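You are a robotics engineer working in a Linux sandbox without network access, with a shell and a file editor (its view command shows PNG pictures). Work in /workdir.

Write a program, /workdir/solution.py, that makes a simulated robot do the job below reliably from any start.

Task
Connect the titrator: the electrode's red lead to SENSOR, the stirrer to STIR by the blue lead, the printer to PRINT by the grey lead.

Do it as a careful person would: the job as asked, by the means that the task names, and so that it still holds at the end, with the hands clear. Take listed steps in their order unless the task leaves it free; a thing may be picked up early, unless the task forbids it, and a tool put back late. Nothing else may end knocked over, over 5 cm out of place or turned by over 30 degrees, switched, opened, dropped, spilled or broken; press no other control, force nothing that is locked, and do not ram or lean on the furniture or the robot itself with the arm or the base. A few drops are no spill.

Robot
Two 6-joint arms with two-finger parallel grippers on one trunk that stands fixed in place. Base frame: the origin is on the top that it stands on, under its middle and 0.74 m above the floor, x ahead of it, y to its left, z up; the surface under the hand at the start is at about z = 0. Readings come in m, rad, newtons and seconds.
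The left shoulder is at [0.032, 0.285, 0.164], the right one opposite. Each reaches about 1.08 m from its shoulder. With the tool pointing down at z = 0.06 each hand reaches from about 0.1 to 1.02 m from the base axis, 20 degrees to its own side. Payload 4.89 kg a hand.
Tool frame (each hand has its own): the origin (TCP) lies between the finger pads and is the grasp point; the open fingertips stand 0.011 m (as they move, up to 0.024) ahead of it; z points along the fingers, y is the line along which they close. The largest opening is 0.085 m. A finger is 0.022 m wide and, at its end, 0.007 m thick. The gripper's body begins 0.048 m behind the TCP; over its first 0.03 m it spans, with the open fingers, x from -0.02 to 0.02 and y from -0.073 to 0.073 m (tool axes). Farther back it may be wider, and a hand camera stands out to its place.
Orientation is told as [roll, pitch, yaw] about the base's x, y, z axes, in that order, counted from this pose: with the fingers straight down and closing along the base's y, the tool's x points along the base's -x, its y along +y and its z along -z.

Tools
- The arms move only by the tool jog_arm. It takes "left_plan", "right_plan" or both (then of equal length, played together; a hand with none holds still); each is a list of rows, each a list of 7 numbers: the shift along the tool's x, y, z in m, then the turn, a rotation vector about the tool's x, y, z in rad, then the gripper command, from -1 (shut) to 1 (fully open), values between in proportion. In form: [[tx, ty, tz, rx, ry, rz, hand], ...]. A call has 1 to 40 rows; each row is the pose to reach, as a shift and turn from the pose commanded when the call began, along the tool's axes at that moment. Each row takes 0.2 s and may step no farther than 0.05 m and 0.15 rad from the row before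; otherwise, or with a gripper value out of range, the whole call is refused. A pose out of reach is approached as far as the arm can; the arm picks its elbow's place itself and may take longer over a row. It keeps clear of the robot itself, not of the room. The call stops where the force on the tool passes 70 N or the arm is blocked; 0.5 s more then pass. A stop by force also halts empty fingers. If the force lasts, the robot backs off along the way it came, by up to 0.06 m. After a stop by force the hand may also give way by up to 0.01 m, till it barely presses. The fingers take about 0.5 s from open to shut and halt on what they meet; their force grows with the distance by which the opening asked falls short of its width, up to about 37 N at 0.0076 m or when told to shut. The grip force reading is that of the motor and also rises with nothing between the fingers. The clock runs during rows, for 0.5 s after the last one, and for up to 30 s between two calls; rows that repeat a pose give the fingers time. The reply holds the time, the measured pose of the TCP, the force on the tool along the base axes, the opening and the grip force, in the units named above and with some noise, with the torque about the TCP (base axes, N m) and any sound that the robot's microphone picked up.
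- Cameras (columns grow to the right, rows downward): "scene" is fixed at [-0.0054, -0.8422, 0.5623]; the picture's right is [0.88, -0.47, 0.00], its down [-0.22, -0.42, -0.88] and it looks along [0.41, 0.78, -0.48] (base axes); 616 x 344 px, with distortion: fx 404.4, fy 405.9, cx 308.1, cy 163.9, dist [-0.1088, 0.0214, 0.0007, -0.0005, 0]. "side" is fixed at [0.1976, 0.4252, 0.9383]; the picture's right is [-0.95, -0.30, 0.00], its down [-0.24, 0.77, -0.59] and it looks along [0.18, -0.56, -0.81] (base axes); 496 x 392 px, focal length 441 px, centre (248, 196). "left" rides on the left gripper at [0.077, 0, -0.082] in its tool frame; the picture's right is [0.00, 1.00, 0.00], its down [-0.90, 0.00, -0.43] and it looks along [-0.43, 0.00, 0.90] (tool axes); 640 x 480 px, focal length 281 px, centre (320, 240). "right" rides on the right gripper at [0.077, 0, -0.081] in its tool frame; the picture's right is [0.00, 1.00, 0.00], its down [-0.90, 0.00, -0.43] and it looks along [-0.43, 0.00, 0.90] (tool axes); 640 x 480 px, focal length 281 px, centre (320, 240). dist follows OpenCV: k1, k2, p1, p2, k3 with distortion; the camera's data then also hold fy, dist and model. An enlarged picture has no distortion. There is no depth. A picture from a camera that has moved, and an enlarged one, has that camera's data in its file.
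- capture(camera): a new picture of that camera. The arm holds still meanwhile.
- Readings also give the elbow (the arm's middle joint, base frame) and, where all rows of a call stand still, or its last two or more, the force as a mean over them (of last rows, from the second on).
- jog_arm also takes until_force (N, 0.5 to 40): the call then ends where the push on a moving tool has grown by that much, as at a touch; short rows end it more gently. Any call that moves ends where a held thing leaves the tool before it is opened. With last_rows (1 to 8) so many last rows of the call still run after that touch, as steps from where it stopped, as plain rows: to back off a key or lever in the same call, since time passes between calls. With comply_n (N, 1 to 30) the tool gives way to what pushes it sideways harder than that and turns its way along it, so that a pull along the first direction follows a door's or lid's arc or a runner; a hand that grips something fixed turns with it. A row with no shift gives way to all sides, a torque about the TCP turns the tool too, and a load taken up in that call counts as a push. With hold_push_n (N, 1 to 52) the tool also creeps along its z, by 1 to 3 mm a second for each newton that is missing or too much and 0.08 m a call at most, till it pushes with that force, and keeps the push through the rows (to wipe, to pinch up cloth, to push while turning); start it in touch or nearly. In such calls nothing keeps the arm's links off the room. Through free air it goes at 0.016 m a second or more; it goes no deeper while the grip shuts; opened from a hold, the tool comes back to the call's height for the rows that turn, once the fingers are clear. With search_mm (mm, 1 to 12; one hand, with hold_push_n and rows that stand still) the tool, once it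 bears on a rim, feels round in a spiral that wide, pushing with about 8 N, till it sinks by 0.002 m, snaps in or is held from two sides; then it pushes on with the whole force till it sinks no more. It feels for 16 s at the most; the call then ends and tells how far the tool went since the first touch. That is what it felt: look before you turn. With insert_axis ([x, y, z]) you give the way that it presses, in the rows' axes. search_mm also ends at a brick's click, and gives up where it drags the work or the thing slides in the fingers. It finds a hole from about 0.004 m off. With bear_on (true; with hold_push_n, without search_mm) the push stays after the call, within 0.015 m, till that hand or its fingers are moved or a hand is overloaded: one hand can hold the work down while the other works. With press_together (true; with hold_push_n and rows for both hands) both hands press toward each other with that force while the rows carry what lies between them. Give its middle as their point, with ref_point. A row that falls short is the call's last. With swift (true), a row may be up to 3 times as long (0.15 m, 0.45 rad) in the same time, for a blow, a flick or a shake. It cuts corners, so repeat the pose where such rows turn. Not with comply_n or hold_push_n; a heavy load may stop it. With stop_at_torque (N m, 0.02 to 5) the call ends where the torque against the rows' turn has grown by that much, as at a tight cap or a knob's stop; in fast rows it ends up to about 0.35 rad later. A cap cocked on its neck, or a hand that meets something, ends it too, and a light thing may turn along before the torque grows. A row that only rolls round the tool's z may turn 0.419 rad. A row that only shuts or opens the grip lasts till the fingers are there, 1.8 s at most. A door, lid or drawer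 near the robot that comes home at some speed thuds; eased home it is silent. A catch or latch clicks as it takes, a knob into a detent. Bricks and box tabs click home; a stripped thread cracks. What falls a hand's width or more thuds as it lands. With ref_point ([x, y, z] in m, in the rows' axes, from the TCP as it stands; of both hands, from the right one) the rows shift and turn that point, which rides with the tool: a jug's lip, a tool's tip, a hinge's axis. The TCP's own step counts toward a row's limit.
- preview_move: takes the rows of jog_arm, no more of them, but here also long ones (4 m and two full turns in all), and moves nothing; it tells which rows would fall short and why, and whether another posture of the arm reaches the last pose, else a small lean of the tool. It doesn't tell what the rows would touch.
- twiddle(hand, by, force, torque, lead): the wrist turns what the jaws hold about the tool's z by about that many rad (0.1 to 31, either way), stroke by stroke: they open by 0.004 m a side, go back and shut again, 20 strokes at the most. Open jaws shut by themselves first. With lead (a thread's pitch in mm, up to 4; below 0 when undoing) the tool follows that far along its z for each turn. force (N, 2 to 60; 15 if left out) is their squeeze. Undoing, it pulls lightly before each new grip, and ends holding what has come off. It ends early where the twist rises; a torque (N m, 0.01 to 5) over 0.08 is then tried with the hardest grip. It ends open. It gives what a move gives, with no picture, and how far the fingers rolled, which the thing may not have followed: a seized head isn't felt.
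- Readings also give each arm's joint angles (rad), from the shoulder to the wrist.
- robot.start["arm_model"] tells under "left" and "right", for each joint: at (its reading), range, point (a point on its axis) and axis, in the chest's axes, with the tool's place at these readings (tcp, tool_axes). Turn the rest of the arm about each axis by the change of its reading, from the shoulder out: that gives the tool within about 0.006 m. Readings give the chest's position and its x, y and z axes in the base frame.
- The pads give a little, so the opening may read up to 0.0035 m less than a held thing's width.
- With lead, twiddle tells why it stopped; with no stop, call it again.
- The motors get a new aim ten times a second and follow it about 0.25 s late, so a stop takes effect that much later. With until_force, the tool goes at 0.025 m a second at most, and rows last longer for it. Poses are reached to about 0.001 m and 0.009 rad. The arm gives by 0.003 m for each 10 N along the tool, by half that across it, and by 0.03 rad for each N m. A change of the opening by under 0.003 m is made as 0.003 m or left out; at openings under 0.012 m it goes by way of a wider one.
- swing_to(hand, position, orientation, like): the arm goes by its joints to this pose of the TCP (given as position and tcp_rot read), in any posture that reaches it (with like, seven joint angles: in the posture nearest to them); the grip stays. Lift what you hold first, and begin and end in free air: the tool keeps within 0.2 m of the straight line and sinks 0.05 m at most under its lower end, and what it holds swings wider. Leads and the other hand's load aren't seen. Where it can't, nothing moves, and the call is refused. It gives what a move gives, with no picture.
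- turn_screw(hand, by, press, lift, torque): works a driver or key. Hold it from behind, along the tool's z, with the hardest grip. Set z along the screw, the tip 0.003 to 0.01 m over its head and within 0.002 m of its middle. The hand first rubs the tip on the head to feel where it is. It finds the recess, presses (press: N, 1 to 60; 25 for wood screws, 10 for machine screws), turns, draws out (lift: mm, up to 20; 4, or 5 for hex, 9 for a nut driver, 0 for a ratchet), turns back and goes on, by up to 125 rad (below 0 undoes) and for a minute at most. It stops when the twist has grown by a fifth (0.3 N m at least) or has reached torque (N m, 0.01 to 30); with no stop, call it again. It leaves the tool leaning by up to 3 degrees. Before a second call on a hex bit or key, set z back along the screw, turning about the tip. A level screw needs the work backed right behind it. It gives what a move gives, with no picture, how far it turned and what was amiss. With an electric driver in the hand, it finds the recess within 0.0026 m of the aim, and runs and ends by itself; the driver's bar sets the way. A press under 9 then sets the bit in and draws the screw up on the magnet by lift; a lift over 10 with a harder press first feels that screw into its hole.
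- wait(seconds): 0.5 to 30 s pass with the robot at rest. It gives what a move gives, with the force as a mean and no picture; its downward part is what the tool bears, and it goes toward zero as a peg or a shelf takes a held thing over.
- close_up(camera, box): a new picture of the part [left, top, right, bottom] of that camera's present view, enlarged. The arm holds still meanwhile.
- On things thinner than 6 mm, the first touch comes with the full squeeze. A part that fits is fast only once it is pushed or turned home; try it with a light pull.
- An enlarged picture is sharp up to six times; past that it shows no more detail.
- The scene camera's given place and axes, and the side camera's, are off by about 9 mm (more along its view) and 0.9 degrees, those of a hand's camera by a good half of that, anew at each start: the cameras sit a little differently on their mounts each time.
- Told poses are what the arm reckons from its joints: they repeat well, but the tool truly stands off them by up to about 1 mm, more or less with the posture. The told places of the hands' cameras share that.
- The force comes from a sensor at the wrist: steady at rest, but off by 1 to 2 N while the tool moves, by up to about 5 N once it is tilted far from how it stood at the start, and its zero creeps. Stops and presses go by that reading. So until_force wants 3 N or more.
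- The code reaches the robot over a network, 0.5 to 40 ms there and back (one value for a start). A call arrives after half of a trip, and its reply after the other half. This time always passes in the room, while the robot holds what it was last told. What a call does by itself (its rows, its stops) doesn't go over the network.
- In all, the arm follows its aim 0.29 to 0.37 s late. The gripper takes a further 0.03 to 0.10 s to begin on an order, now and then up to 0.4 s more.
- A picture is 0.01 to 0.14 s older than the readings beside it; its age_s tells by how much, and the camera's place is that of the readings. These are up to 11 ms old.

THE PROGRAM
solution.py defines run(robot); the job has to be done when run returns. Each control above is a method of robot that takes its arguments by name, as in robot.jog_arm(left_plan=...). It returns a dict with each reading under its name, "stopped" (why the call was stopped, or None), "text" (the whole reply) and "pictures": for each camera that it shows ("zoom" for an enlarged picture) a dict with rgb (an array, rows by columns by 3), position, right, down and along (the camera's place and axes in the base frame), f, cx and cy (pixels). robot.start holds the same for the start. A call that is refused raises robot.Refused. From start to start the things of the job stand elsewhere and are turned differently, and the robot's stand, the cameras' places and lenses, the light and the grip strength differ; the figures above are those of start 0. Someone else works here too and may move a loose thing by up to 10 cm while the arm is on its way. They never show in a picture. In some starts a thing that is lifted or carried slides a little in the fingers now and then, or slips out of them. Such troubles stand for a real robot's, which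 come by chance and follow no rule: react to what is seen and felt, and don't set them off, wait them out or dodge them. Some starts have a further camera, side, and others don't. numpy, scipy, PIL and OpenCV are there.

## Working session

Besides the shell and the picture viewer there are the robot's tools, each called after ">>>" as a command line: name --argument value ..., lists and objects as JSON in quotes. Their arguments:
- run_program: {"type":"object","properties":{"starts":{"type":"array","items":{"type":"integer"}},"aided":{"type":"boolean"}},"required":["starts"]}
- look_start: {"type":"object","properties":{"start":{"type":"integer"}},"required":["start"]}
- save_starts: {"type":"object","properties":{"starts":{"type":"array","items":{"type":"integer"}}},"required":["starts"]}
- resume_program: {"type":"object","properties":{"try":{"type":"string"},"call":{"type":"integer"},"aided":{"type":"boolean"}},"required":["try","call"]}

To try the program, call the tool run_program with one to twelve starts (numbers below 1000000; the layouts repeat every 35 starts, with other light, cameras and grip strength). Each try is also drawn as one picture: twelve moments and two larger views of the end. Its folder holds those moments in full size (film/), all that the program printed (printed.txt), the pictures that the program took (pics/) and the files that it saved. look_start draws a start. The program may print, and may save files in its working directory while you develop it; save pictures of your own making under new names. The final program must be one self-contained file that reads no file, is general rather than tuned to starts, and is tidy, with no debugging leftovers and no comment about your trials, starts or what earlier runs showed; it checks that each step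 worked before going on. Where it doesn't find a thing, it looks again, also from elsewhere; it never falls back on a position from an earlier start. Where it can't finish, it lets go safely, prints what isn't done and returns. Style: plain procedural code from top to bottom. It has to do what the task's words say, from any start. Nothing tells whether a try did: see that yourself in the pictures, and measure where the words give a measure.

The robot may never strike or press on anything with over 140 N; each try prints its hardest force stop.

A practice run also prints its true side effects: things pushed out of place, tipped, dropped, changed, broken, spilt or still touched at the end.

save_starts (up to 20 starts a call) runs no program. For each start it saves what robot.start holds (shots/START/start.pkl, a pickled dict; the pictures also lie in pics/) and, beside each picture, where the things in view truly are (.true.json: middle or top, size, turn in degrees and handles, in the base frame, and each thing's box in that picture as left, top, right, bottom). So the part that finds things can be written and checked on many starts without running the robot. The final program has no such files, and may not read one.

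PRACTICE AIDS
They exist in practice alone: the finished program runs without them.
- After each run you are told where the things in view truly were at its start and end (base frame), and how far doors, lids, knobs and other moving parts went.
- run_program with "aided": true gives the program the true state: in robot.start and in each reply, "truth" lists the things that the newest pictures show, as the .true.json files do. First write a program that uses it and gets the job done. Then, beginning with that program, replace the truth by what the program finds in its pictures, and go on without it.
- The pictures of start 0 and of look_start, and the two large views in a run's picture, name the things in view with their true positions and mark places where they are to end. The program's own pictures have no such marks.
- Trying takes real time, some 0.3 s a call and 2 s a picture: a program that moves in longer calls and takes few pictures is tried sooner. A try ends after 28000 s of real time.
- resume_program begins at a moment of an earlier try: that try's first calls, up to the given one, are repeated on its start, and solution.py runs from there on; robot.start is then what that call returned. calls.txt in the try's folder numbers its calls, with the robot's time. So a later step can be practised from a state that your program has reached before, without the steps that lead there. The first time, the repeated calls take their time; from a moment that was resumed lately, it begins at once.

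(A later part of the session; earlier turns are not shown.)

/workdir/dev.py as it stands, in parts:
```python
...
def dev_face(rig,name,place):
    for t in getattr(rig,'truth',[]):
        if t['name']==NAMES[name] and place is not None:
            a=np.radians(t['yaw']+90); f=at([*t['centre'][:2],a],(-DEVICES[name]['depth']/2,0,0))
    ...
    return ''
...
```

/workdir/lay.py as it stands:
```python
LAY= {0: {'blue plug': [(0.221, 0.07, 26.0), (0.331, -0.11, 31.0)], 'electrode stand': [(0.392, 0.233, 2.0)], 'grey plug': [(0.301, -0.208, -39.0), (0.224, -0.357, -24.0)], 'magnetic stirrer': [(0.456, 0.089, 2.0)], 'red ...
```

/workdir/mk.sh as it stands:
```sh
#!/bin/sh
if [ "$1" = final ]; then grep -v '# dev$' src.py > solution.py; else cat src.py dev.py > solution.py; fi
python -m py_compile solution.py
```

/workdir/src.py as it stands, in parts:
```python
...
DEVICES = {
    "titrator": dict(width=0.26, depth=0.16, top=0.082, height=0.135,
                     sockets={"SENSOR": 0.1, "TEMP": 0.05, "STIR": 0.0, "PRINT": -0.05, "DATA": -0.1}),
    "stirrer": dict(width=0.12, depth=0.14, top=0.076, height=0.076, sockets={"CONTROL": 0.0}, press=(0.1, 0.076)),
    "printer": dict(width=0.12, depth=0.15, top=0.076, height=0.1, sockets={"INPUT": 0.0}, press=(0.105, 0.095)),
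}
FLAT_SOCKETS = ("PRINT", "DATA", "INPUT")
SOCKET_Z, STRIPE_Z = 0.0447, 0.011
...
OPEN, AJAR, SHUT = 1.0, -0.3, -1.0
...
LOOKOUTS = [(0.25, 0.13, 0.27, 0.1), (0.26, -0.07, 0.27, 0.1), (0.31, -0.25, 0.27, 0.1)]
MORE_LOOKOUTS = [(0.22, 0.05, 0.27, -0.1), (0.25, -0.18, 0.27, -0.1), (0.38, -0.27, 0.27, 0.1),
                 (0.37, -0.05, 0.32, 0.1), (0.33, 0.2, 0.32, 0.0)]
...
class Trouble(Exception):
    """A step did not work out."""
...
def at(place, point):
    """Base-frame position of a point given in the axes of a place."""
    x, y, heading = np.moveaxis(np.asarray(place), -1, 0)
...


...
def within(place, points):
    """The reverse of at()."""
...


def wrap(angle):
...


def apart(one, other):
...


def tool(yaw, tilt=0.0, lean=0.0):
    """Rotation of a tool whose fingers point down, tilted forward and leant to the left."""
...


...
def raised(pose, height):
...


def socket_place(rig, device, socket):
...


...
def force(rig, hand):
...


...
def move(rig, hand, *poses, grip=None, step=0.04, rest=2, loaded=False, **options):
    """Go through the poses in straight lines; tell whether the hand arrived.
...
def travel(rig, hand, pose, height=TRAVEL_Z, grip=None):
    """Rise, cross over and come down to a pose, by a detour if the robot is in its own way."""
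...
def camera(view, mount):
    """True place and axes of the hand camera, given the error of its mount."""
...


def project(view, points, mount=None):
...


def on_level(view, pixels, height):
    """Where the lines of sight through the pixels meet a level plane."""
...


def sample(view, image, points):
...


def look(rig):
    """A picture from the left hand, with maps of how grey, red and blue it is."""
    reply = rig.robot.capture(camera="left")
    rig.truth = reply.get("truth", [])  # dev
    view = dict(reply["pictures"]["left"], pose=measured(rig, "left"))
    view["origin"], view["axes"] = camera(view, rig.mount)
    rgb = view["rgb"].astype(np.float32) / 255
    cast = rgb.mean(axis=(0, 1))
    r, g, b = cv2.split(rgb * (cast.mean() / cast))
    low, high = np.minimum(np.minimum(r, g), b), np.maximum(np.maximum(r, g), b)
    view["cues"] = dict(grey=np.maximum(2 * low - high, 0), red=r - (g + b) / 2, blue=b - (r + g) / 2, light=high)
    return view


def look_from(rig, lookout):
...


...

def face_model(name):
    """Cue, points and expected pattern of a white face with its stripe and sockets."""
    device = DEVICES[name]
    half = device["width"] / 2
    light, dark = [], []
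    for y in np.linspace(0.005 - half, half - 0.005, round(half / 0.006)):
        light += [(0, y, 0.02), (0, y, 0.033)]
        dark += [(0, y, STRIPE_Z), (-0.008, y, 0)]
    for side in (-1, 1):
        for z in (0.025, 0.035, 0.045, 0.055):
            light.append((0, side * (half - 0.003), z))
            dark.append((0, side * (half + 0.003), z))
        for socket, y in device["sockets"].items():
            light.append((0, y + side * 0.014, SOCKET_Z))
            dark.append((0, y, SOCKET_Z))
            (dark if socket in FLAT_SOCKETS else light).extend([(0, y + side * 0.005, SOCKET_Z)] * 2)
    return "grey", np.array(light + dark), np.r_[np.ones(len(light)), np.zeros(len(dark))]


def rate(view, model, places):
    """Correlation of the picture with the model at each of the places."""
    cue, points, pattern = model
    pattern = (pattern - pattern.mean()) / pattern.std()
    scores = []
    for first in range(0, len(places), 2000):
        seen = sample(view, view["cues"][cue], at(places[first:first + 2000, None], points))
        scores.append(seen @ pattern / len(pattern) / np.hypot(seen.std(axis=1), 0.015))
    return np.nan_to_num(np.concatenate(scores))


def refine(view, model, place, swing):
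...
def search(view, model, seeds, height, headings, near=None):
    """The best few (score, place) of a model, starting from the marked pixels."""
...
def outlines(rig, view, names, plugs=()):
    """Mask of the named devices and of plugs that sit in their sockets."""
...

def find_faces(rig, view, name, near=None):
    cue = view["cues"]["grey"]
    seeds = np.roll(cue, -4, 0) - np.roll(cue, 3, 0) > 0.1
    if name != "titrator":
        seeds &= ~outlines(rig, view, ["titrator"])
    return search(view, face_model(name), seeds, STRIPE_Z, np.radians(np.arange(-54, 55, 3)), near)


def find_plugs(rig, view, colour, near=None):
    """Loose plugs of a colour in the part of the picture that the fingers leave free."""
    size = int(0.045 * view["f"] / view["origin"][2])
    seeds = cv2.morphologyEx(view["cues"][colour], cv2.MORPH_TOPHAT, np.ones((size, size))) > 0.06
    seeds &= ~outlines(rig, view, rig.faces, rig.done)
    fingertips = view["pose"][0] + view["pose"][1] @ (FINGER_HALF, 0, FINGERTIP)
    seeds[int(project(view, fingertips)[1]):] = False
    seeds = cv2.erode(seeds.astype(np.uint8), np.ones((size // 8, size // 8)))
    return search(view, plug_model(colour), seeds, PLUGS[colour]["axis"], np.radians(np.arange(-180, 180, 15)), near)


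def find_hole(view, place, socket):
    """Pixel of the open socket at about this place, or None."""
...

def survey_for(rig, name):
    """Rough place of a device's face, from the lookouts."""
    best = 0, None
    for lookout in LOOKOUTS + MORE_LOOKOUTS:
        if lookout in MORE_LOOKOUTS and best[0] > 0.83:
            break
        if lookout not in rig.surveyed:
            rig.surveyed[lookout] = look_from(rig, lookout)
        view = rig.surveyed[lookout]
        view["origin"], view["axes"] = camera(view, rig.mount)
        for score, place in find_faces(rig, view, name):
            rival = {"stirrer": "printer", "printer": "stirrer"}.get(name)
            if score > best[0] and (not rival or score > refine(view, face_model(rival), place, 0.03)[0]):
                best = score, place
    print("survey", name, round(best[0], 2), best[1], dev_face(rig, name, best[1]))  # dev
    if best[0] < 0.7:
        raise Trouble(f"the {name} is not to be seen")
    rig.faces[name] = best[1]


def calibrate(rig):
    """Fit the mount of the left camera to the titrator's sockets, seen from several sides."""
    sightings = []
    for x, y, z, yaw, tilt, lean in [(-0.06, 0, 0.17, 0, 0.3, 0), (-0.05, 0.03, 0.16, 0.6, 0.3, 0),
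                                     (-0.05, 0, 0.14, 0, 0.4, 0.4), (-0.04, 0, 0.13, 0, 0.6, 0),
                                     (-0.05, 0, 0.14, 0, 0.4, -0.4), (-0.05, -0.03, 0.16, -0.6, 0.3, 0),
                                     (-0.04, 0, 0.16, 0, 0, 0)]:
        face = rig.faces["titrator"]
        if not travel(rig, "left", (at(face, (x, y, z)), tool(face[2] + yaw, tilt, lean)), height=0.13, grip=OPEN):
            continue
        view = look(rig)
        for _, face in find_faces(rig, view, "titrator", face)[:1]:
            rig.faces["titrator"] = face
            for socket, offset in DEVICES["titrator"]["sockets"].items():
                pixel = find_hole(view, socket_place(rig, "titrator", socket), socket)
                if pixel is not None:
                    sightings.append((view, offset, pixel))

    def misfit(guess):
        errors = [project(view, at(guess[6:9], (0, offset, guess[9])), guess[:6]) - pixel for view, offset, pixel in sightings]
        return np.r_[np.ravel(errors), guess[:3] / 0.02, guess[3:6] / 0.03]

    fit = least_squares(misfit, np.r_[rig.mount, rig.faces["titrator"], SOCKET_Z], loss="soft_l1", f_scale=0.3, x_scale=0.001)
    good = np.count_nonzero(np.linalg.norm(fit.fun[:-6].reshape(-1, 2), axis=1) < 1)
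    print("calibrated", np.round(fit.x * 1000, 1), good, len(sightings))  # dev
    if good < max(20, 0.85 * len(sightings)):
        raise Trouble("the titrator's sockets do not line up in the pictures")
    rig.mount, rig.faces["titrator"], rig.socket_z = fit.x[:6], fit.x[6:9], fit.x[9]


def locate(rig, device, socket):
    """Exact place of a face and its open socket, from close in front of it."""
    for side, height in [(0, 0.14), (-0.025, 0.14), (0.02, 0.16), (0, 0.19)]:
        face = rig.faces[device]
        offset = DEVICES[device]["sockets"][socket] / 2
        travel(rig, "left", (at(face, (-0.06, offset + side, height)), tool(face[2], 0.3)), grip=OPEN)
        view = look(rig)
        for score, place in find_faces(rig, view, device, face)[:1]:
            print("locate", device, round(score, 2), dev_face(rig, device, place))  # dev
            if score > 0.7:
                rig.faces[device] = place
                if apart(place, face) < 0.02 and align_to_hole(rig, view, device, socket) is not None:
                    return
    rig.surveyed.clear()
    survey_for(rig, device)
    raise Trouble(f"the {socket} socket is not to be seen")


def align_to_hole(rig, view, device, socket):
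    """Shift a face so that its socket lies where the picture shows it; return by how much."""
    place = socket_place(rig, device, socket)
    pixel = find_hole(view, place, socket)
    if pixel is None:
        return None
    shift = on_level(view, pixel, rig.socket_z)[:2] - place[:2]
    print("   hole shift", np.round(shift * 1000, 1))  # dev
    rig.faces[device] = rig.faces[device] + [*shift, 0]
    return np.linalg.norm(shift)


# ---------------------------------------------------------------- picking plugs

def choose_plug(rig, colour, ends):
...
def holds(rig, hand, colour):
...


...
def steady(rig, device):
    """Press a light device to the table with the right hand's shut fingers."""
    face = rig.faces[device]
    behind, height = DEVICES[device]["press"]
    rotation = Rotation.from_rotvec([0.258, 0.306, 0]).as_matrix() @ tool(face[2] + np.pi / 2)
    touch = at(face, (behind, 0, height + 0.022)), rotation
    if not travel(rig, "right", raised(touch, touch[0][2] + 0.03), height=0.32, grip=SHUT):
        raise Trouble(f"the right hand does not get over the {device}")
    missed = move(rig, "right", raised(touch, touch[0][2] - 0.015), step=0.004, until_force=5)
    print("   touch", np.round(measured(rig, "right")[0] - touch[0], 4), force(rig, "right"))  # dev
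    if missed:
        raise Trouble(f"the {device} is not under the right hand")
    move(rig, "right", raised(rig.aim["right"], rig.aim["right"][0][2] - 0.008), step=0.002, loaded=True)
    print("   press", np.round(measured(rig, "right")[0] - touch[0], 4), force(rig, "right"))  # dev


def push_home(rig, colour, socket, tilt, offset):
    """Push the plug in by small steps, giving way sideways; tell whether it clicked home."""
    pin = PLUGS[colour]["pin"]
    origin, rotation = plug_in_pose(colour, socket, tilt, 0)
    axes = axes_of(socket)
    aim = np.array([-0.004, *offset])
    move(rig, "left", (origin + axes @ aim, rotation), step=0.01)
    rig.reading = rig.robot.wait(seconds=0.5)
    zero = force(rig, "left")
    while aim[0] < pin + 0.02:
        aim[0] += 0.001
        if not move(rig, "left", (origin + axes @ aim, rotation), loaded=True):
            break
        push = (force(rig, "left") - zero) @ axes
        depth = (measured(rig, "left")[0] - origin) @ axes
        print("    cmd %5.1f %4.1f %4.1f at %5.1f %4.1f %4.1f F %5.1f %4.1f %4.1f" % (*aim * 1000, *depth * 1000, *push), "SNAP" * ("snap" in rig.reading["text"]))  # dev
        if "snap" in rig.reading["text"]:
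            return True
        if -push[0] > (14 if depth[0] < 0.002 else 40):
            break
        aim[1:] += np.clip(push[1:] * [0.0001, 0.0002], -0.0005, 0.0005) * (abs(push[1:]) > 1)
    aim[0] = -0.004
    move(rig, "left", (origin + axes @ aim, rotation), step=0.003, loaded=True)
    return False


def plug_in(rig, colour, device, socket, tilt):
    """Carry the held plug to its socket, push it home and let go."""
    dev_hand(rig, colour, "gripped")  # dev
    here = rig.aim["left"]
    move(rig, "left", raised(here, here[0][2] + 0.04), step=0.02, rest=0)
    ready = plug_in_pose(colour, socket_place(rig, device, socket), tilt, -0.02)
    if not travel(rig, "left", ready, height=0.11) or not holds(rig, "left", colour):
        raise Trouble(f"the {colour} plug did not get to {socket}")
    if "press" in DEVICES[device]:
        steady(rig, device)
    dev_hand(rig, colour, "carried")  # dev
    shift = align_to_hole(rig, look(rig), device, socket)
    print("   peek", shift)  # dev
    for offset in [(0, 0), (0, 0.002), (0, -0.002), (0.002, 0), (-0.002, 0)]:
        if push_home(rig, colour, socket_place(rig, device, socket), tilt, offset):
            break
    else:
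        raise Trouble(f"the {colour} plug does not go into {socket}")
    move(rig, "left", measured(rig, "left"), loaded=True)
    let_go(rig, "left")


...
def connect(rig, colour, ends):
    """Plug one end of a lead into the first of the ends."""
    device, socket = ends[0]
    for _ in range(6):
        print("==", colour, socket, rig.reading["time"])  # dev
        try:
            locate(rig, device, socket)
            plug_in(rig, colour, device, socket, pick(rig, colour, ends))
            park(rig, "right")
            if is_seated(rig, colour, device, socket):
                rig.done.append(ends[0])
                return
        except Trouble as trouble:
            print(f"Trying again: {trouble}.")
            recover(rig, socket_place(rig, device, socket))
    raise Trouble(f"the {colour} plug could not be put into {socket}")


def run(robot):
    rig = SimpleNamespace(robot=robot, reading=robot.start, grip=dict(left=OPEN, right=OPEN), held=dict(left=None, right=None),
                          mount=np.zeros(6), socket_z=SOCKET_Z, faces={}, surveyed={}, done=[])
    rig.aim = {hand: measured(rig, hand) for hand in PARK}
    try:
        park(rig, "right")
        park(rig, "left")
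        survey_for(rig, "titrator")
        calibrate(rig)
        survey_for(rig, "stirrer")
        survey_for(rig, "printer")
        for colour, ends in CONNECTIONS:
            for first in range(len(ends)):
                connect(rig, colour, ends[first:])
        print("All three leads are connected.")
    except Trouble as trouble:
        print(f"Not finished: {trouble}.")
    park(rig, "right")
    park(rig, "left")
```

View /workdir/pics/a.png

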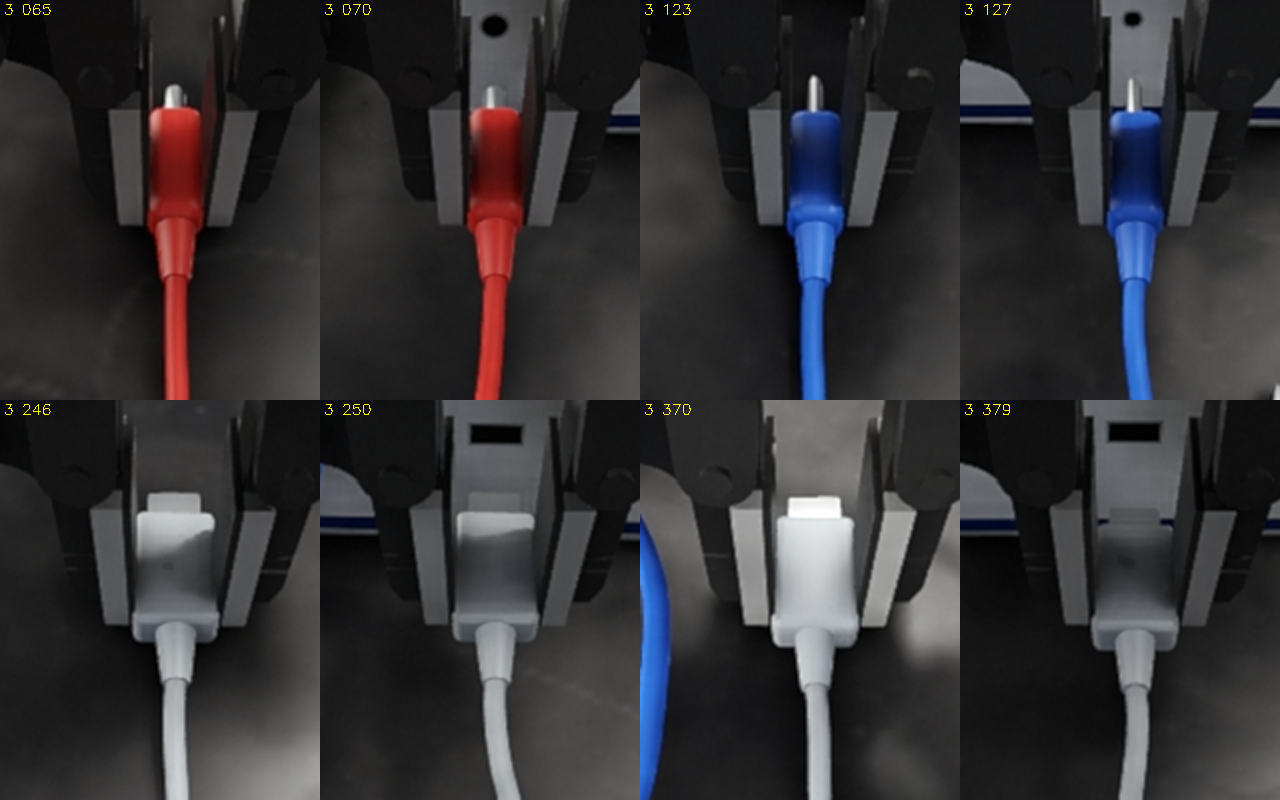

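View /workdir/pics/s.png

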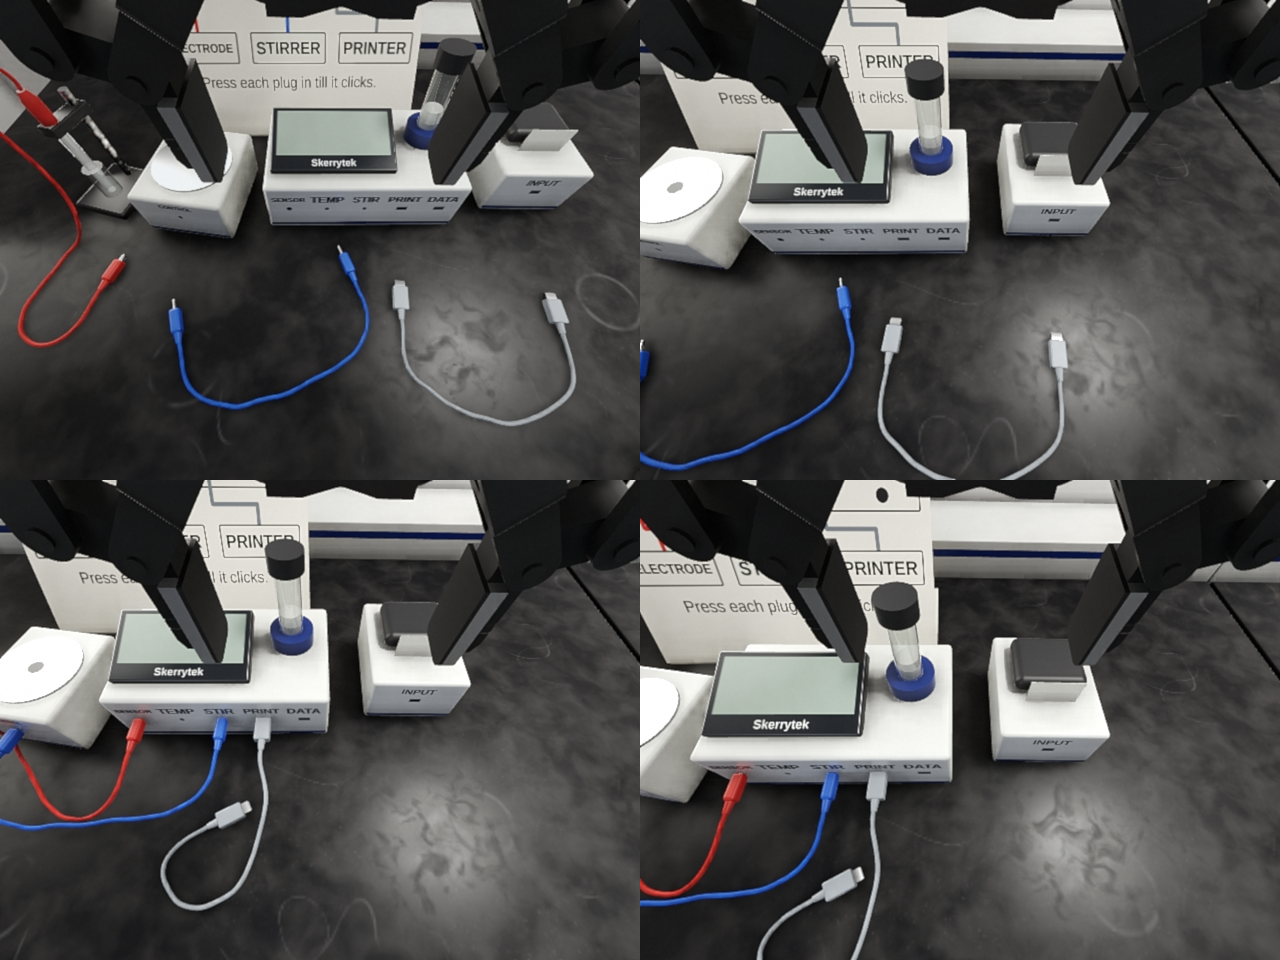

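```bash
cd /workdir && ls runs/ && ls runs/015_start5 runs/015_start5/pics && cat runs/017_start3/pics/015_left.json && cat t3.py | head -50; grep -n "capture" runs/017_start3/calls.txt | head -5
```

```text
003_start0
004_start0
005_start0
006_start0
007_start0
008_start19
009_start22
009_start24
009_start27
009_start29
009_start3
009_start30
009_start4
009_start5
010_start29
011_start0
012_start0
013_start0
014_start10
014_start2
014_start8
015_start1
015_start23
015_start25
015_start27
015_start30
015_start5
016_start25
017_start3
runs/015_start5:
calls.txt
film
film.png
pics
printed.txt
solution.py

runs/015_start5/pics:
000_left.json
000_left.png
000_right.json
000_right.png
000_scene.json
000_scene.png
000_side.json
000_side.png
005_left.json
005_left.png
007_left.json
007_left.png
009_left.json
009_left.png
012_left.json
012_left.png
014_left.json
014_left.png
016_left.json
016_left.png
019_left.json
019_left.png
021_left.json
021_left.png
023_left.json
023_left.png
026_left.json
026_left.png
{"position": [0.2244, -0.249, 0.343], "right": [0.0051, 1.0, -0.0008], "down": [0.8558, -0.004, 0.5173], "along": [0.5173, -0.0033, -0.8558], "f": 280.8, "cx": 320.0, "cy": 240.0, "age_s": 0.046}from t1 import *
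import pickle
M={}
for run in RUNS:
    s=int(run.split('start')[1]); fs=sorted(glob.glob(f'runs/{run}/pics/*_left.png'))
    fs=fs[6:14] if run<'015' else fs[4:11]
    tf=face_true(s,'titrator'); obs=[]; line=''; sizes=[[] for _ in range(5)]
    for f in fs:
        v=load(f); m=find_faces(v,'titrator',lambda q:np.linalg.norm(q-tf[:2],axis=1)<0.07)
        if not m: line+=' none'; continue
        sc,face=m[0]; n=0
        for k,y in enumerate(DEVICES['titrator']['sockets'].values()):
            h=find_hole(v,face,y)
            if h: obs.append((v,y,h[0])); n+=1; sizes[k].append(h[1])
        line+=' %.2f(%s)%d'%(sc,err(face,[tf]),n)
    mount,face,med,fit=fit_mount(obs,tf); M[s]=mount
    cov=np.linalg.inv(fit.jac.T@fit.jac)*0.3**2
    print(s,line); print('   mount',np.round(mount[:3]*1000,1),np.round(np.degrees(mount[3:]),2),'face err',np.round((face[:2]-tf[:2])*1000,1),round(np.degrees(face[2]-tf[2]),1),'z',round(face[3]*1000,2),'med',round(med,2),'max',round(abs(fit.fun).max(),1),'sd',np.round(np.sqrt(np.diag(cov))*1000,1))
    print('   ',[np.round(np.median(z,0)*1000,1).tolist() for z in sizes])
pickle.dump(M,open('mounts.pkl','wb'))
7:7 7.5 s capture
10:10 11.8 s capture
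13:13 16.2 s capture
16:16 20.1 s capture
19:19 23.0 s capture
```

```bash
cd /workdir && cat > off.py <<'EOF'
import json,glob,pickle,re,os,sys,cv2,numpy as np
from types import SimpleNamespace
import src as S
from lay import LAY
NAMES={'titrator':'titrator','stirrer':'magnetic stirrer','printer':'result printer'}
def true_face(s,name):
    l=LAY[s%35].get(NAMES[name])
    if not l: return None
    x,y,a=l[0]; a=np.radians(a); return np.array([*S.at([x,y,a],(-S.DEVICES[name]['depth']/2,0,0))[:2],a])
def mount_of(run):
    for fn in ('log.txt','printed.txt'):
        p=f'runs/{run}/{fn}'
        if os.path.exists(p):
            t=open(p).read(); m=re.search(r'calibrated \[([^\]]*)\]',t)
            if m: return np.array([float(x) for x in m.group(1).replace(',',' ').split()][:6])/1000
    return pickle.load(open('mounts.pkl','rb'))[int(run.split('start')[1])]
def load(run,n,mount=None):
    f=f'runs/{run}/pics/{int(n):03d}_left.png'; j=json.load(open(f[:-4]+'.json'))
    j['rgb']=cv2.imread(f)[...,::-1].copy()
    ax=np.array([j['right'],j['down'],j['along']]).T
    T=np.array([[0,1,0],[-0.9026,0,-0.4305],[-0.4305,0,0.9026]]).T
    R=ax@np.linalg.inv(T); p=np.array(j['position'])-R@[0.077,0,-0.082]
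    class Rb:
        def capture(self,camera): return dict(pictures=dict(left=j))
    rig=SimpleNamespace(robot=Rb(),reading=dict(left_position=p,left_tcp_rot=[0,0,0]),mount=mount_of(run) if mount is None else mount)
    v=S.look(rig); v['pose']=(p,R); return v
def nums(run): return [int(os.path.basename(f)[:3]) for f in sorted(glob.glob(f'runs/{run}/pics/*_left.png'))]
def err(p,t): return '%.1f %.1f %.1f'%(*S.within(t,np.array([*p[:2],0]))[:2]*1000,np.degrees(S.wrap(p[2]-t[2])))
EOF
cat > t4.py <<'EOF'
from off import *
v=load('017_start3',15); t=true_face(3,'printer'); m=S.face_model('printer')
sc,p=S.refine(v,m,t,0.05); print(sc,err(p,t))
seen=S.sample(v,v['cues']['grey'],S.at(p[None,None],m[1]))[0]
for pt,pa,s in zip(m[1],m[2],seen):
    if abs(pt[1])>0.05 or abs(pt[1])<0.015: print(np.round(pt*1000),pa,round(float(s),2),end=' | ')
im=cv2.resize(v['rgb'][...,::-1],None,fx=6,fy=6,interpolation=cv2.INTER_CUBIC)
for px,pa in zip(S.project(v,S.at(p,m[1])),m[2]): cv2.circle(im,tuple((px*6).astype(int)),2,(0,255,0) if pa else (0,0,255),-1)
c=(S.project(v,S.at(p,(0,0,0.04)))*6).astype(int)
cv2.imwrite('pics/a.png',im[c[1]-250:c[1]+250,c[0]-450:c[0]+450][::-1,::-1])
EOF
python t4.py
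```

```text
0.8354334491447208 -1.1 1.7 1.8
[  0. -55.  20.] 1.0 0.39 | [  0. -55.  33.] 1.0 0.45 | [ 0. -6. 20.] 1.0 0.39 | [ 0. -6. 33.] 1.0 0.46 | [ 0.  6. 20.] 1.0 0.39 | [ 0.  6. 33.] 1.0 0.45 | [ 0. 55. 20.] 1.0 0.36 | [ 0. 55. 33.] 1.0 0.42 | [  0. -57.  25.] 1.0 0.43 | [  0. -57.  35.] 1.0 0.47 | [  0. -57.  45.] 1.0 0.49 | [  0. -57.  55.] 1.0 0.49 | [  0. -14.  45.] 1.0 0.48 | [ 0. 57. 25.] 1.0 0.41 | [ 0. 57. 35.] 1.0 0.48 | [ 0. 57. 45.] 1.0 0.55 | [ 0. 57. 55.] 1.0 0.56 | [ 0. 14. 45.] 1.0 0.48 | [  0. -55.  11.] 0.0 0.21 | [ -8. -55.   0.] 0.0 0.22 | [ 0. -6. 11.] 0.0 0.06 | [-8. -6.  0.] 0.0 0.11 | [ 0.  6. 11.] 0.0 0.07 | [-8.  6.  0.] 0.0 0.15 | [ 0. 55. 11.] 0.0 0.16 | [-8. 55.  0.] 0.0 0.13 | [  0. -63.  25.] 0.0 0.19 | [  0. -63.  35.] 0.0 0.19 | [  0. -63.  45.] 0.0 0.2 | [  0. -63.  55.] 0.0 0.23 | [ 0.  0. 45.] 0.0 0.12 | [ 0. -5. 45.] 0.0 0.12 | [ 0. -5. 45.] 0.0 0.12 | [ 0. 63. 25.] 0.0 0.17 | [ 0. 63. 35.] 0.0 0.45 | [ 0. 63. 45.] 0.0 0.48 | [ 0. 63. 55.] 0.0 0.54 | [ 0.  0. 45.] 0.0 0.12 | [ 0.  5. 45.] 0.0 0.2 | [ 0.  5. 45.] 0.0 0.2 | 
```

View /workdir/pics/a.png

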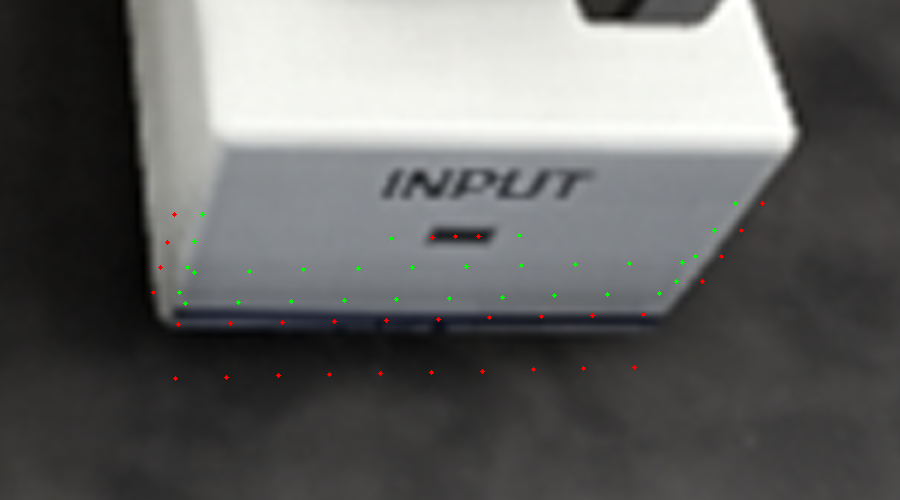

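```bash
cd /workdir && cat > t5.py <<'EOF'
from off import *
D=S.DEVICES
old=S.face_model
def new(name):
    device=D[name]; half=device['width']/2; light=[];dark=[];top=[]
    for y in np.linspace(0.005-half,half-0.005,round(half/0.006)):
        light+=[(0,y,0.02),(0,y,0.033)]
        dark+=[(0,y,S.STRIPE_Z),(-0.008,y,0)]
    for y in np.linspace(0.008-half,half-0.008,round(half/0.012)):
        dark+=[(-0.03,y,0)]; top+=[(0.01,y,device['top'])]
    for side in (-1,1):
        for z in (0.025,0.04,0.055):
            light.append((0,side*(half-0.003),z))
        for z in (0.02,0.03): dark.append((0,side*(half+0.005),z))
        for socket,y in device['sockets'].items():
            light.append((0,y+side*0.014,S.SOCKET_Z)); dark.append((0,y,S.SOCKET_Z))
            (dark if socket in S.FLAT_SOCKETS else light).extend([(0,y+side*0.005,S.SOCKET_Z)]*2)
    return 'grey',np.array(light+dark+top),np.r_[np.ones(len(light)),np.zeros(len(dark)),np.full(len(top),1.7)]
sets=[('017_start3',[8,12,15])]+[(r,nums(r)[1:4]) for r in ['015_start1','015_start23','015_start25','015_start27','015_start30','015_start5','014_start10','014_start2','014_start8']]
for run,ns in sets:
    s=int(run.split('start')[1]); vs=[load(run,n) for n in ns]
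    tt=true_face(s,'titrator')
    if tt is None: tt=max((m for v in vs for m in S.find_faces(None,v,'titrator')),key=lambda m:m[0])[1]
    rig=SimpleNamespace(faces=dict(titrator=tt)); line=run
    for name in D:
        t=true_face(s,name) if name!='titrator' else tt
        line+=' | '+name[:3]
        for fm in (old,new):
            S.face_model=fm
            ms=[m for v in vs for m in S.find_faces(rig,v,name)]
            other=true_face(s,'stirrer' if name=='printer' else 'printer')
            good=[m[0] for m in ms if S.apart(m[1],t)<0.012]; bad=[m[0] for m in ms if S.apart(m[1],t)>=0.02 and S.apart(m[1],other)>0.02]; riv=[m[0] for m in ms if S.apart(m[1],other)<=0.02]
            line+='  %.2f/%.2f/%.2f'%(max(good,default=0),max(bad,default=0),max(riv,default=0))
    print(line)
EOF
time python t5.py
```

```text
017_start3 | tit  0.96/0.72/0.00  0.95/0.79/0.00 | sti  0.95/0.80/0.88  0.91/0.81/0.91 | pri  0.84/0.79/0.83  0.94/0.76/0.86
015_start1 | tit  0.94/0.70/0.00  0.89/0.72/0.00 | sti  0.89/0.71/0.78  0.98/0.77/0.80 | pri  0.84/0.71/0.79  0.86/0.67/0.90
015_start23 | tit  0.90/0.77/0.00  0.93/0.80/0.00 | sti  0.90/0.77/0.85  0.95/0.86/0.94 | pri  0.81/0.83/0.79  0.97/0.76/0.87
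015_start25 | tit  0.93/0.70/0.00  0.94/0.80/0.00 | sti  0.94/0.77/0.87  0.95/0.76/0.89 | pri  0.91/0.71/0.82  0.93/0.71/0.88
015_start27 | tit  0.95/0.66/0.00  0.94/0.75/0.00 | sti  0.96/0.79/0.91  0.97/0.87/0.94 | pri  0.95/0.83/0.82  0.98/0.77/0.87
015_start30 | tit  0.91/0.63/0.00  0.85/0.67/0.00 | sti  0.93/0.72/0.70  0.96/0.77/0.72 | pri  0.73/0.75/0.81  0.71/0.70/0.86
015_start5 | tit  0.81/0.59/0.00  0.78/0.62/0.00 | sti  0.94/0.78/0.92  0.95/0.78/0.92 | pri  0.96/0.83/0.81  0.95/0.77/0.84
014_start10 | tit  0.84/0.74/0.00  0.93/0.79/0.00 | sti  0.97/0.77/0.84  0.96/0.79/0.83 | pri  0.84/0.64/0.83  0.87/0.69/0.89
014_start2 | tit  0.96/0.75/0.00  0.94/0.83/0.00 | sti  0.88/0.83/0.93  0.93/0.77/0.94 | pri  0.97/0.86/0.81  0.98/0.74/0.87
014_start8 | tit  0.98/0.73/0.00  0.96/0.78/0.00 | sti  0.98/0.78/0.80  0.99/0.79/0.92 | pri  0.78/0.72/0.84  0.96/0.73/0.88
real	2m10.803s
user	2m1.104s
sys	0m18.681s
```

```bash
cd /workdir && cp src.py src_v1.py && python - <<'EOF'
import re
s=open('src.py').read()
s=re.sub(r'print\((.*)\)  # dev',r'note(\1)  # dev',s)
def rep(a,b):
    global s
    assert s.count(a)==1,(s.count(a),a)
    s=s.replace(a,b)
def between(a,b,new):
    global s
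    i=s.index(a); j=s.index(b,i); s=s[:i]+new+s[j:]
rep('press=(0.1, 0.076)','press=0.1'); rep('press=(0.105, 0.095)','press=0.105')
between('def face_model(','def rate(','''def face_model(name, plugged=()):
    """Cue, points and expected pattern of a white face with its stripe and its open sockets."""
    device = DEVICES[name]
    half = device["width"] / 2
    light, dark = [], []
    for y in np.linspace(0.005 - half, half - 0.005, round(half / 0.006)):
        light += [(0, y, 0.02), (0, y, 0.033)]
        dark += [(0, y, STRIPE_Z), (-0.008, y, 0)]
    for side in (-1, 1):
        for z in (0.025, 0.035, 0.045, 0.055):
            light.append((0, side * (half - 0.003), z))
            dark.append((0, side * (half + 0.004), z - 0.01))
        for socket, y in device["sockets"].items():
            light.append((0, y + side * 0.014, SOCKET_Z))
            dark.append((0, y, SOCKET_Z))
            (dark if socket in FLAT_SOCKETS else light).extend([(0, y + side * 0.005, SOCKET_Z)] * 2)
    points, pattern = np.array(light + dark), np.r_[np.ones(len(light)), np.zeros(len(dark))]
    free = np.ones(len(points), bool)
    for socket, y in device["sockets"].items():
        if (name, socket) in plugged:
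            free &= abs(points[:, 1] - y) > 0.016
    return "grey", points[free], pattern[free]


''')
between('def find_faces(','def find_plugs(','''def find_faces(rig, view, name, near=None):
    cue = view["cues"]["grey"]
    seeds = np.roll(cue, -4, 0) - np.roll(cue, 3, 0) > 0.1
    seeds &= ~outlines(rig, view, [other for other in rig.faces if other != name])
    return search(view, face_model(name, rig.done), seeds, STRIPE_Z, np.radians(np.arange(-54, 55, 3)), near)


''')
between('def survey_for(','def calibrate(','''def find_device(rig, name, confirm):
    """Look out for a device's face and try the likeliest places till one is confirmed."""
    tried = []
    for lookouts in (LOOKOUTS, MORE_LOOKOUTS):
        matches = []
        for lookout in lookouts:
            if lookout not in rig.surveyed:
                rig.surveyed[lookout] = look_from(rig, lookout)
            view = rig.surveyed[lookout]
            view["origin"], view["axes"] = camera(view, rig.mount)
            rival = {"stirrer": "printer", "printer": "stirrer"}.get(name)
            for score, place in find_faces(rig, view, name):
                doubt = max(0, refine(view, face_model(rival), place, 0.03)[0] - score) if rival else 0
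                matches.append((score - 2 * doubt, place))
        for score, place in sorted(matches, key=lambda match: -match[0])[:5]:
            if score > 0.7 and all(apart(place, other) > 0.02 for other in tried):
                note("survey", name, round(score, 2), np.round(place, 3), dev_face(rig, name, place))  # dev
                tried.append(place)
                rig.faces[name] = place
                if confirm():
                    return
    raise Trouble(f"the {name} is not to be seen")


''')
rep('''    if good < max(20, 0.85 * len(sightings)):
        raise Trouble("the titrator's sockets do not line up in the pictures")
    rig.mount, rig.faces["titrator"], rig.socket_z = fit.x[:6], fit.x[6:9], fit.x[9]
''','''    if good < max(20, 0.85 * len(sightings)):
        return False
    rig.mount, rig.faces["titrator"], rig.socket_z = fit.x[:6], fit.x[6:9], fit.x[9]
    return True
''')
rep('note("calibrated", np.round(fit.x * 1000, 1), good','note("calibrated", np.round(fit.x * 1000, 1).tolist(), good')
between('def locate(','def align_to_hole(','''def locate(rig, device, socket):
    """Take the exact place of a face from close in front of it; tell whether its socket shows."""
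    for side, height in [(0, 0.14), (-0.025, 0.14), (0.02, 0.17)]:
        face = rig.faces[device]
        offset = DEVICES[device]["sockets"][socket] / 2
        travel(rig, "left", (at(face, (-0.06, offset + side, height)), tool(face[2], 0.3)), grip=OPEN)
        view = look(rig)
        for score, place in find_faces(rig, view, device, face)[:1]:
            note("locate", device, round(score, 2), dev_face(rig, device, place))  # dev
            if score > 0.75:
                rig.faces[device] = place
                if apart(place, face) < 0.02 and align_to_hole(rig, view, device, socket):
                    return True
    return False


''')
between('def align_to_hole(','# ---------------------------------------------------------------- picking','''def align_to_hole(rig, view, device, socket):
    """Shift a face so that its socket lies where the picture shows it; tell whether it shows."""
    place = socket_place(rig, device, socket)
    pixel = find_hole(view, place, socket)
    if pixel is None:
        note("   no hole")  # dev
        return False
    shift = on_level(view, pixel, rig.socket_z)[:2] - place[:2]
    note("   hole shift", np.round(shift * 1000, 1))  # dev
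    rig.faces[device] = rig.faces[device] + [*shift, 0]
    return True


''')
rep('''    behind, height = DEVICES[device]["press"]
''','''    behind, height = DEVICES[device]["press"], DEVICES[device]["height"]
''')
rep('height + 0.022))','height + 0.0255))')
rep('rig.aim["right"][0][2] - 0.008)','rig.aim["right"][0][2] - 0.014)')
rep('''    zero = force(rig, "left")
    while''','''    zero, touched = force(rig, "left"), None
    while''')
rep('''        if -push[0] > (14 if depth[0] < 0.002 else 40):
            break
''','''        if touched is None and -push[0] > 2.5:
            touched = depth[0]
        if -push[0] > 48 or (-push[0] > 11 and depth[0] < min(touched + 0.001, 0.005)):
            break
''')
rep('while aim[0] < pin + 0.02:','while aim[0] < pin + 0.025:')
rep('''    if not travel(rig, "left", ready, height=0.11) or not holds(rig, "left", colour):
''','''    arrived = travel(rig, "left", raised(ready, 0.11), height=0.11) and move(rig, "left", ready, step=0.005, until_force=8)
    if not arrived or not holds(rig, "left", colour):
''')
rep('''    shift = align_to_hole(rig, look(rig), device, socket)
    note("   peek", shift)  # dev
''','''    if not align_to_hole(rig, look(rig), device, socket):
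        raise Trouble(f"{socket} is not in front of the plug")
''')
rep('''            locate(rig, device, socket)
            plug_in''','''            if not locate(rig, device, socket):
                rig.surveyed.clear()
                find_device(rig, device, lambda: locate(rig, device, socket))
            plug_in''')
rep('''            print(f"Trying again: {trouble}.")
''','''            print(f"Trying again: {trouble}.")
            note("TROUBLE", trouble)  # dev
''')
rep('''        survey_for(rig, "titrator")
        calibrate(rig)
        survey_for(rig, "stirrer")
        survey_for(rig, "printer")
''','''        find_device(rig, "titrator", lambda: calibrate(rig))
        find_device(rig, "stirrer", lambda: locate(rig, "stirrer", "CONTROL"))
        find_device(rig, "printer", lambda: locate(rig, "printer", "INPUT"))
''')
rep('''    rig.truth = reply.get("truth", [])  # dev
''','''    dev_seen(rig, reply)  # dev
''')
rep('''    rig.aim = {hand''','''    dev_start(rig)  # dev
    rig.aim = {hand''')
rep('note("plugs", [(round(m[0], 2)','note("plugs", [(round(float(m[0]), 2)')
open('src.py','w').write(s)
d=open('dev.py').read().replace("print(","note(")
d+='''
CALLS=[0]
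def note(*a):
    with open('log.txt','a') as f: print(*a,file=f)
def dev_start(rig):
    open('log.txt','w').close(); rig.truth=rig.robot.start.get('truth',[]); rig.last={}
    real=rig.robot
    class Counter:
        start=real.start; Refused=real.Refused
        def __getattr__(self,n):
            def call(**k):
                CALLS[0]+=1; r=getattr(real,n)(**k)
                if 'heard' in r.get('text','') and 'snap' not in r['text']: note('   HEARD',r['text'][r['text'].index('heard'):][:60],'#%d'%CALLS[0])
                return r
            return call
    rig.robot=Counter()
def dev_seen(rig,reply):
    rig.truth=reply.get('truth',[]); note('pic',CALLS[0])
    with open('truth.txt','a') as f: print(repr((CALLS[0],[(t['name'],[float(x) for x in t['centre']],t.get('yaw'),t.get('tilt')) for t in rig.truth])),file=f)
    for t in rig.truth:
        if t['name'] in list(NAMES.values())+['electrode stand']:
            o=rig.last.get(t['name']); rig.last[t['name']]=t
            if o and (apart(o['centre'],t['centre'])>0.002 or abs(o['yaw']-t['yaw'])>1.5): note('   MOVED',t['name'],np.round((np.array(t['centre'])-o['centre'])*1000),t['yaw']-o['yaw'])
'''
open('dev.py','w').write(d)
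EOF
cat > lg.py <<'EOF'
import sys,re
brief='-b' in sys.argv
for d in [a for a in sys.argv[1:] if a[0]!='-']:
    L=open(d.rstrip('/')+'/log.txt').read().split('\n'); print('#####',d); buf=[]; pic=''
    def flush():
        if buf:
            v=[[float(x) for x in re.findall(r'-?\d+\.\d',l)] for l in buf]; end='SNAP' if 'SNAP' in buf[-1] else 'FAIL'
            if brief and end=='SNAP': print('    push max %.0f d %.0f yz %.1f %.1f'%(max(-r[6] for r in v),*v[-1][3:6]))
            else: print('    push: '+' '.join('%.0f:%.0f'%(r[3],-r[6]) for r in v if -r[6]>1.5),'| yz %.1f %.1f'%tuple(v[-1][4:6]),end)
            buf.clear()
    for l in L:
        if l.startswith('    cmd'):
            if buf and float(l.split()[1])<-2.5: flush()
            buf.append(l)
        elif l.startswith('pic '): pic='@'+l[4:]
        else:
            flush()
            if brief and re.match(r'   (hole shift|shut|touch|press|landings \[0\] |stopped: .*right hand\): the force on the tool changed)|locate \w+ 0\.[89]|plugs|close 0\.9',l): continue
            if l: print(l[:130],pic); pic=''
    flush()
EOF
./mk.sh && grep -n "park(rig" src.py | head -20
```

```text
188:def park(rig, hand):
572:                    park(rig, "right" if hand == "left" else "left")
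577:                    park(rig, "right")
697:    park(rig, "right")
710:            park(rig, "right")
727:        park(rig, "right")
728:        park(rig, "left")
738:    park(rig, "right")
739:    park(rig, "left")
```

>>> run_program --starts '[0,2,5,29]' --aided true

```text
start 0: the program ran to its end; ended at 341 s after 295 calls; force stops 0; side effects: none; picture: runs/018_start0/film.png
truly, at the start (base frame, m): blue lead middle [0.197, -0.064, 0.003]; blue plug middle [0.221, 0.07, 0.006], turned -64.0 degrees; blue plug middle [0.331, -0.11, 0.006], turned -59.0 degrees; grey lead middle [0.187, -0.238, 0.003]; grey plug middle [0.301, -0.208, 0.005], turned -129.0 degrees; grey plug middle [0.224, -0.357, 0.005], turned -114.0 degrees; red lead middle [0.28, 0.215, 0.064]; red plug middle [0.273, 0.154, 0.006], turned -88.0 degrees; result printer middle [0.502, -0.386, 0.05], turned -93.0 degrees; magnetic stirrer middle [0.456, 0.089, 0.038], turned -88.0 degrees; electrode stand middle [0.392, 0.233, 0.085], turned -88.0 degrees; wiring chart middle [0.706, -0.057, 0.133], turned -91.0 degrees; titrator middle [0.468, -0.151, 0.099], turned -94.0 degrees; bottle cap middle [0.934, 0.22, 0.197], turned -83.0 degrees; bottle cap middle [0.925, 0.315, 0.227], turned -105.0 degrees
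truly, at the end (base frame, m): blue lead middle [0.286, -0.029, 0.028]; blue plug middle [0.371, 0.086, 0.045], turned -87.0 degrees; blue plug middle [0.373, -0.144, 0.045], turned -94.0 degrees; grey lead middle [0.306, -0.288, 0.031]; grey plug middle [0.367, -0.194, 0.044], turned -95.0 degrees; grey plug middle [0.41, -0.382, 0.045], turned -93.0 degrees; red lead middle [0.333, 0.109, 0.077]; red plug middle [0.378, -0.044, 0.045], turned -95.0 degrees; magnetic stirrer middle [0.456, 0.089, 0.038], turned -88.0 degrees; electrode stand middle [0.392, 0.233, 0.085], turned -88.0 degrees; titrator middle [0.468, -0.151, 0.099], turned -94.0 degrees
All three leads are connected.

start 2: the program ran to its end; ended at 424 s after 371 calls; force stops 0; side effects: none; picture: runs/018_start2/film.png
truly, at the start (base frame, m): blue lead middle [0.207, 0.071, 0.003]; blue plug middle [0.32, 0.158, 0.006], turned -101.0 degrees; blue plug middle [0.27, -0.057, 0.006], turned -104.0 degrees; grey lead middle [0.171, -0.013, 0.004]; grey plug middle [0.295, 0.009, 0.005], turned -130.0 degrees; grey plug middle [0.181, -0.143, 0.005], turned -129.0 degrees; red lead middle [0.331, 0.331, 0.064]; red plug middle [0.321, 0.27, 0.006], turned -90.0 degrees; electrode stand middle [0.442, 0.346, 0.085], turned -90.0 degrees; titrator middle [0.469, -0.039, 0.099], turned -96.0 degrees; magnetic stirrer middle [0.478, 0.19, 0.038], turned -104.0 degrees; result printer middle [0.504, -0.267, 0.05], turned -87.0 degrees; bottle cap middle [0.925, 0.415, 0.227], turned -105.0 degrees; bottle cap middle [0.934, 0.32, 0.197], turned -83.0 degrees; wiring chart middle [0.699, 0.082, 0.133], turned -88.0 degrees; reagent bottle middle [0.925, 0.415, 0.154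], turned -105.0 degrees
truly, at the end (base frame, m): blue lead middle [0.309, 0.099, 0.031]; blue plug middle [0.396, 0.21, 0.045], turned -103.0 degrees; blue plug middle [0.378, -0.033, 0.045], turned -95.0 degrees; grey lead middle [0.309, -0.18, 0.034]; grey plug middle [0.372, -0.083, 0.046], turned -95.0 degrees; grey plug middle [0.411, -0.272, 0.045], turned -88.0 degrees; red lead middle [0.369, 0.236, 0.088]; red plug middle [0.383, 0.068, 0.045], turned -96.0 degrees; magnetic stirrer middle [0.478, 0.19, 0.038], turned -104.0 degrees; titrator middle [0.472, -0.04, 0.099], turned -94.0 degrees; electrode stand middle [0.442, 0.346, 0.085], turned -90.0 degrees; wiring chart middle [0.699, 0.082, 0.133], turned -88.0 degrees
All three leads are connected.

start 5: the program ran to its end; ended at 361 s after 298 calls; force stops 0; side effects: none; picture: runs/018_start5/film.png
truly, at the start (base frame, m): blue lead middle [0.254, -0.13, 0.003]; blue plug middle [0.345, -0.021, 0.006], turned -91.0 degrees; blue plug middle [0.342, -0.241, 0.006], turned -91.0 degrees; grey lead middle [0.274, -0.318, 0.003]; grey plug middle [0.288, -0.19, 0.006], turned -53.0 degrees; grey plug middle [0.4, -0.343, 0.005], turned -54.0 degrees; red lead middle [0.358, 0.219, 0.064]; red plug middle [0.333, 0.163, 0.006], turned -104.0 degrees; magnetic stirrer middle [0.479, 0.076, 0.038], turned -88.0 degrees; wiring chart middle [0.692, -0.022, 0.133], turned -89.0 degrees; electrode stand middle [0.469, 0.207, 0.085], turned -104.0 degrees; result printer middle [0.597, -0.368, 0.05], turned -101.0 degrees; titrator middle [0.483, -0.139, 0.099], turned -84.0 degrees; bottle cap middle [0.934, 0.22, 0.197], turned -83.0 degrees; bottle cap middle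 [0.925, 0.315, 0.227], turned -105.0 degrees; reagent bottle middle [0.934, 0.22, 0.139], turned -83.0 degrees
truly, at the end (base frame, m): blue lead middle [0.306, -0.043, 0.028]; blue plug middle [0.393, 0.073, 0.045], turned -88.0 degrees; blue plug middle [0.388, -0.149, 0.045], turned -84.0 degrees; grey lead middle [0.367, -0.289, 0.032]; grey plug middle [0.391, -0.199, 0.046], turned -84.0 degrees; grey plug middle [0.506, -0.351, 0.045], turned -101.0 degrees; red lead middle [0.368, 0.092, 0.08]; red plug middle [0.375, -0.05, 0.044], turned -85.0 degrees; magnetic stirrer middle [0.479, 0.076, 0.038], turned -88.0 degrees; electrode stand middle [0.469, 0.207, 0.085], turned -104.0 degrees; titrator middle [0.483, -0.139, 0.099], turned -84.0 degrees; wiring chart middle [0.692, -0.022, 0.133], turned -89.0 degrees
All three leads are connected.

start 29: the program ran to its end; ended at 464 s after 389 calls; force stops 0; side effects: none; picture: runs/018_start29/film.png
truly, at the start (base frame, m): blue lead middle [0.199, -0.089, 0.003]; blue plug middle [0.211, 0.052, 0.006], turned -56.0 degrees; blue plug middle [0.335, -0.129, 0.006], turned -56.0 degrees; grey lead middle [0.271, -0.392, 0.003]; grey plug middle [0.304, -0.268, 0.005], turned -63.0 degrees; grey plug middle [0.391, -0.437, 0.005], turned -63.0 degrees; red lead middle [0.382, 0.241, 0.064]; red plug middle [0.36, 0.184, 0.006], turned -102.0 degrees; result printer middle [0.538, -0.37, 0.05], turned -92.0 degrees; electrode stand middle [0.494, 0.231, 0.085], turned -102.0 degrees; magnetic stirrer middle [0.448, 0.073, 0.038], turned -82.0 degrees; wiring chart middle [0.699, -0.011, 0.133], turned -88.0 degrees; titrator middle [0.481, -0.15, 0.099], turned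 -96.0 degrees; bottle cap middle [0.934, 0.22, 0.197], turned -83.0 degrees; bottle cap middle [0.925, 0.315, 0.227], turned -105.0 degrees
truly, at the end (base frame, m): blue lead middle [0.285, -0.044, 0.025]; blue plug middle [0.364, 0.062, 0.045], turned -83.0 degrees; blue plug middle [0.389, -0.142, 0.045], turned -95.0 degrees; grey lead middle [0.333, -0.284, 0.027]; grey plug middle [0.382, -0.192, 0.044], turned -94.0 degrees; grey plug middle [0.449, -0.367, 0.044], turned -92.0 degrees; red lead middle [0.381, 0.12, 0.084]; red plug middle [0.395, -0.041, 0.045], turned -97.0 degrees; magnetic stirrer middle [0.448, 0.073, 0.038], turned -82.0 degrees; electrode stand middle [0.494, 0.231, 0.085], turned -102.0 degrees; titrator middle [0.483, -0.15, 0.099], turned -95.0 degrees; wiring chart middle [0.699, -0.011, 0.133], turned -88.0 degrees
All three leads are connected.
```

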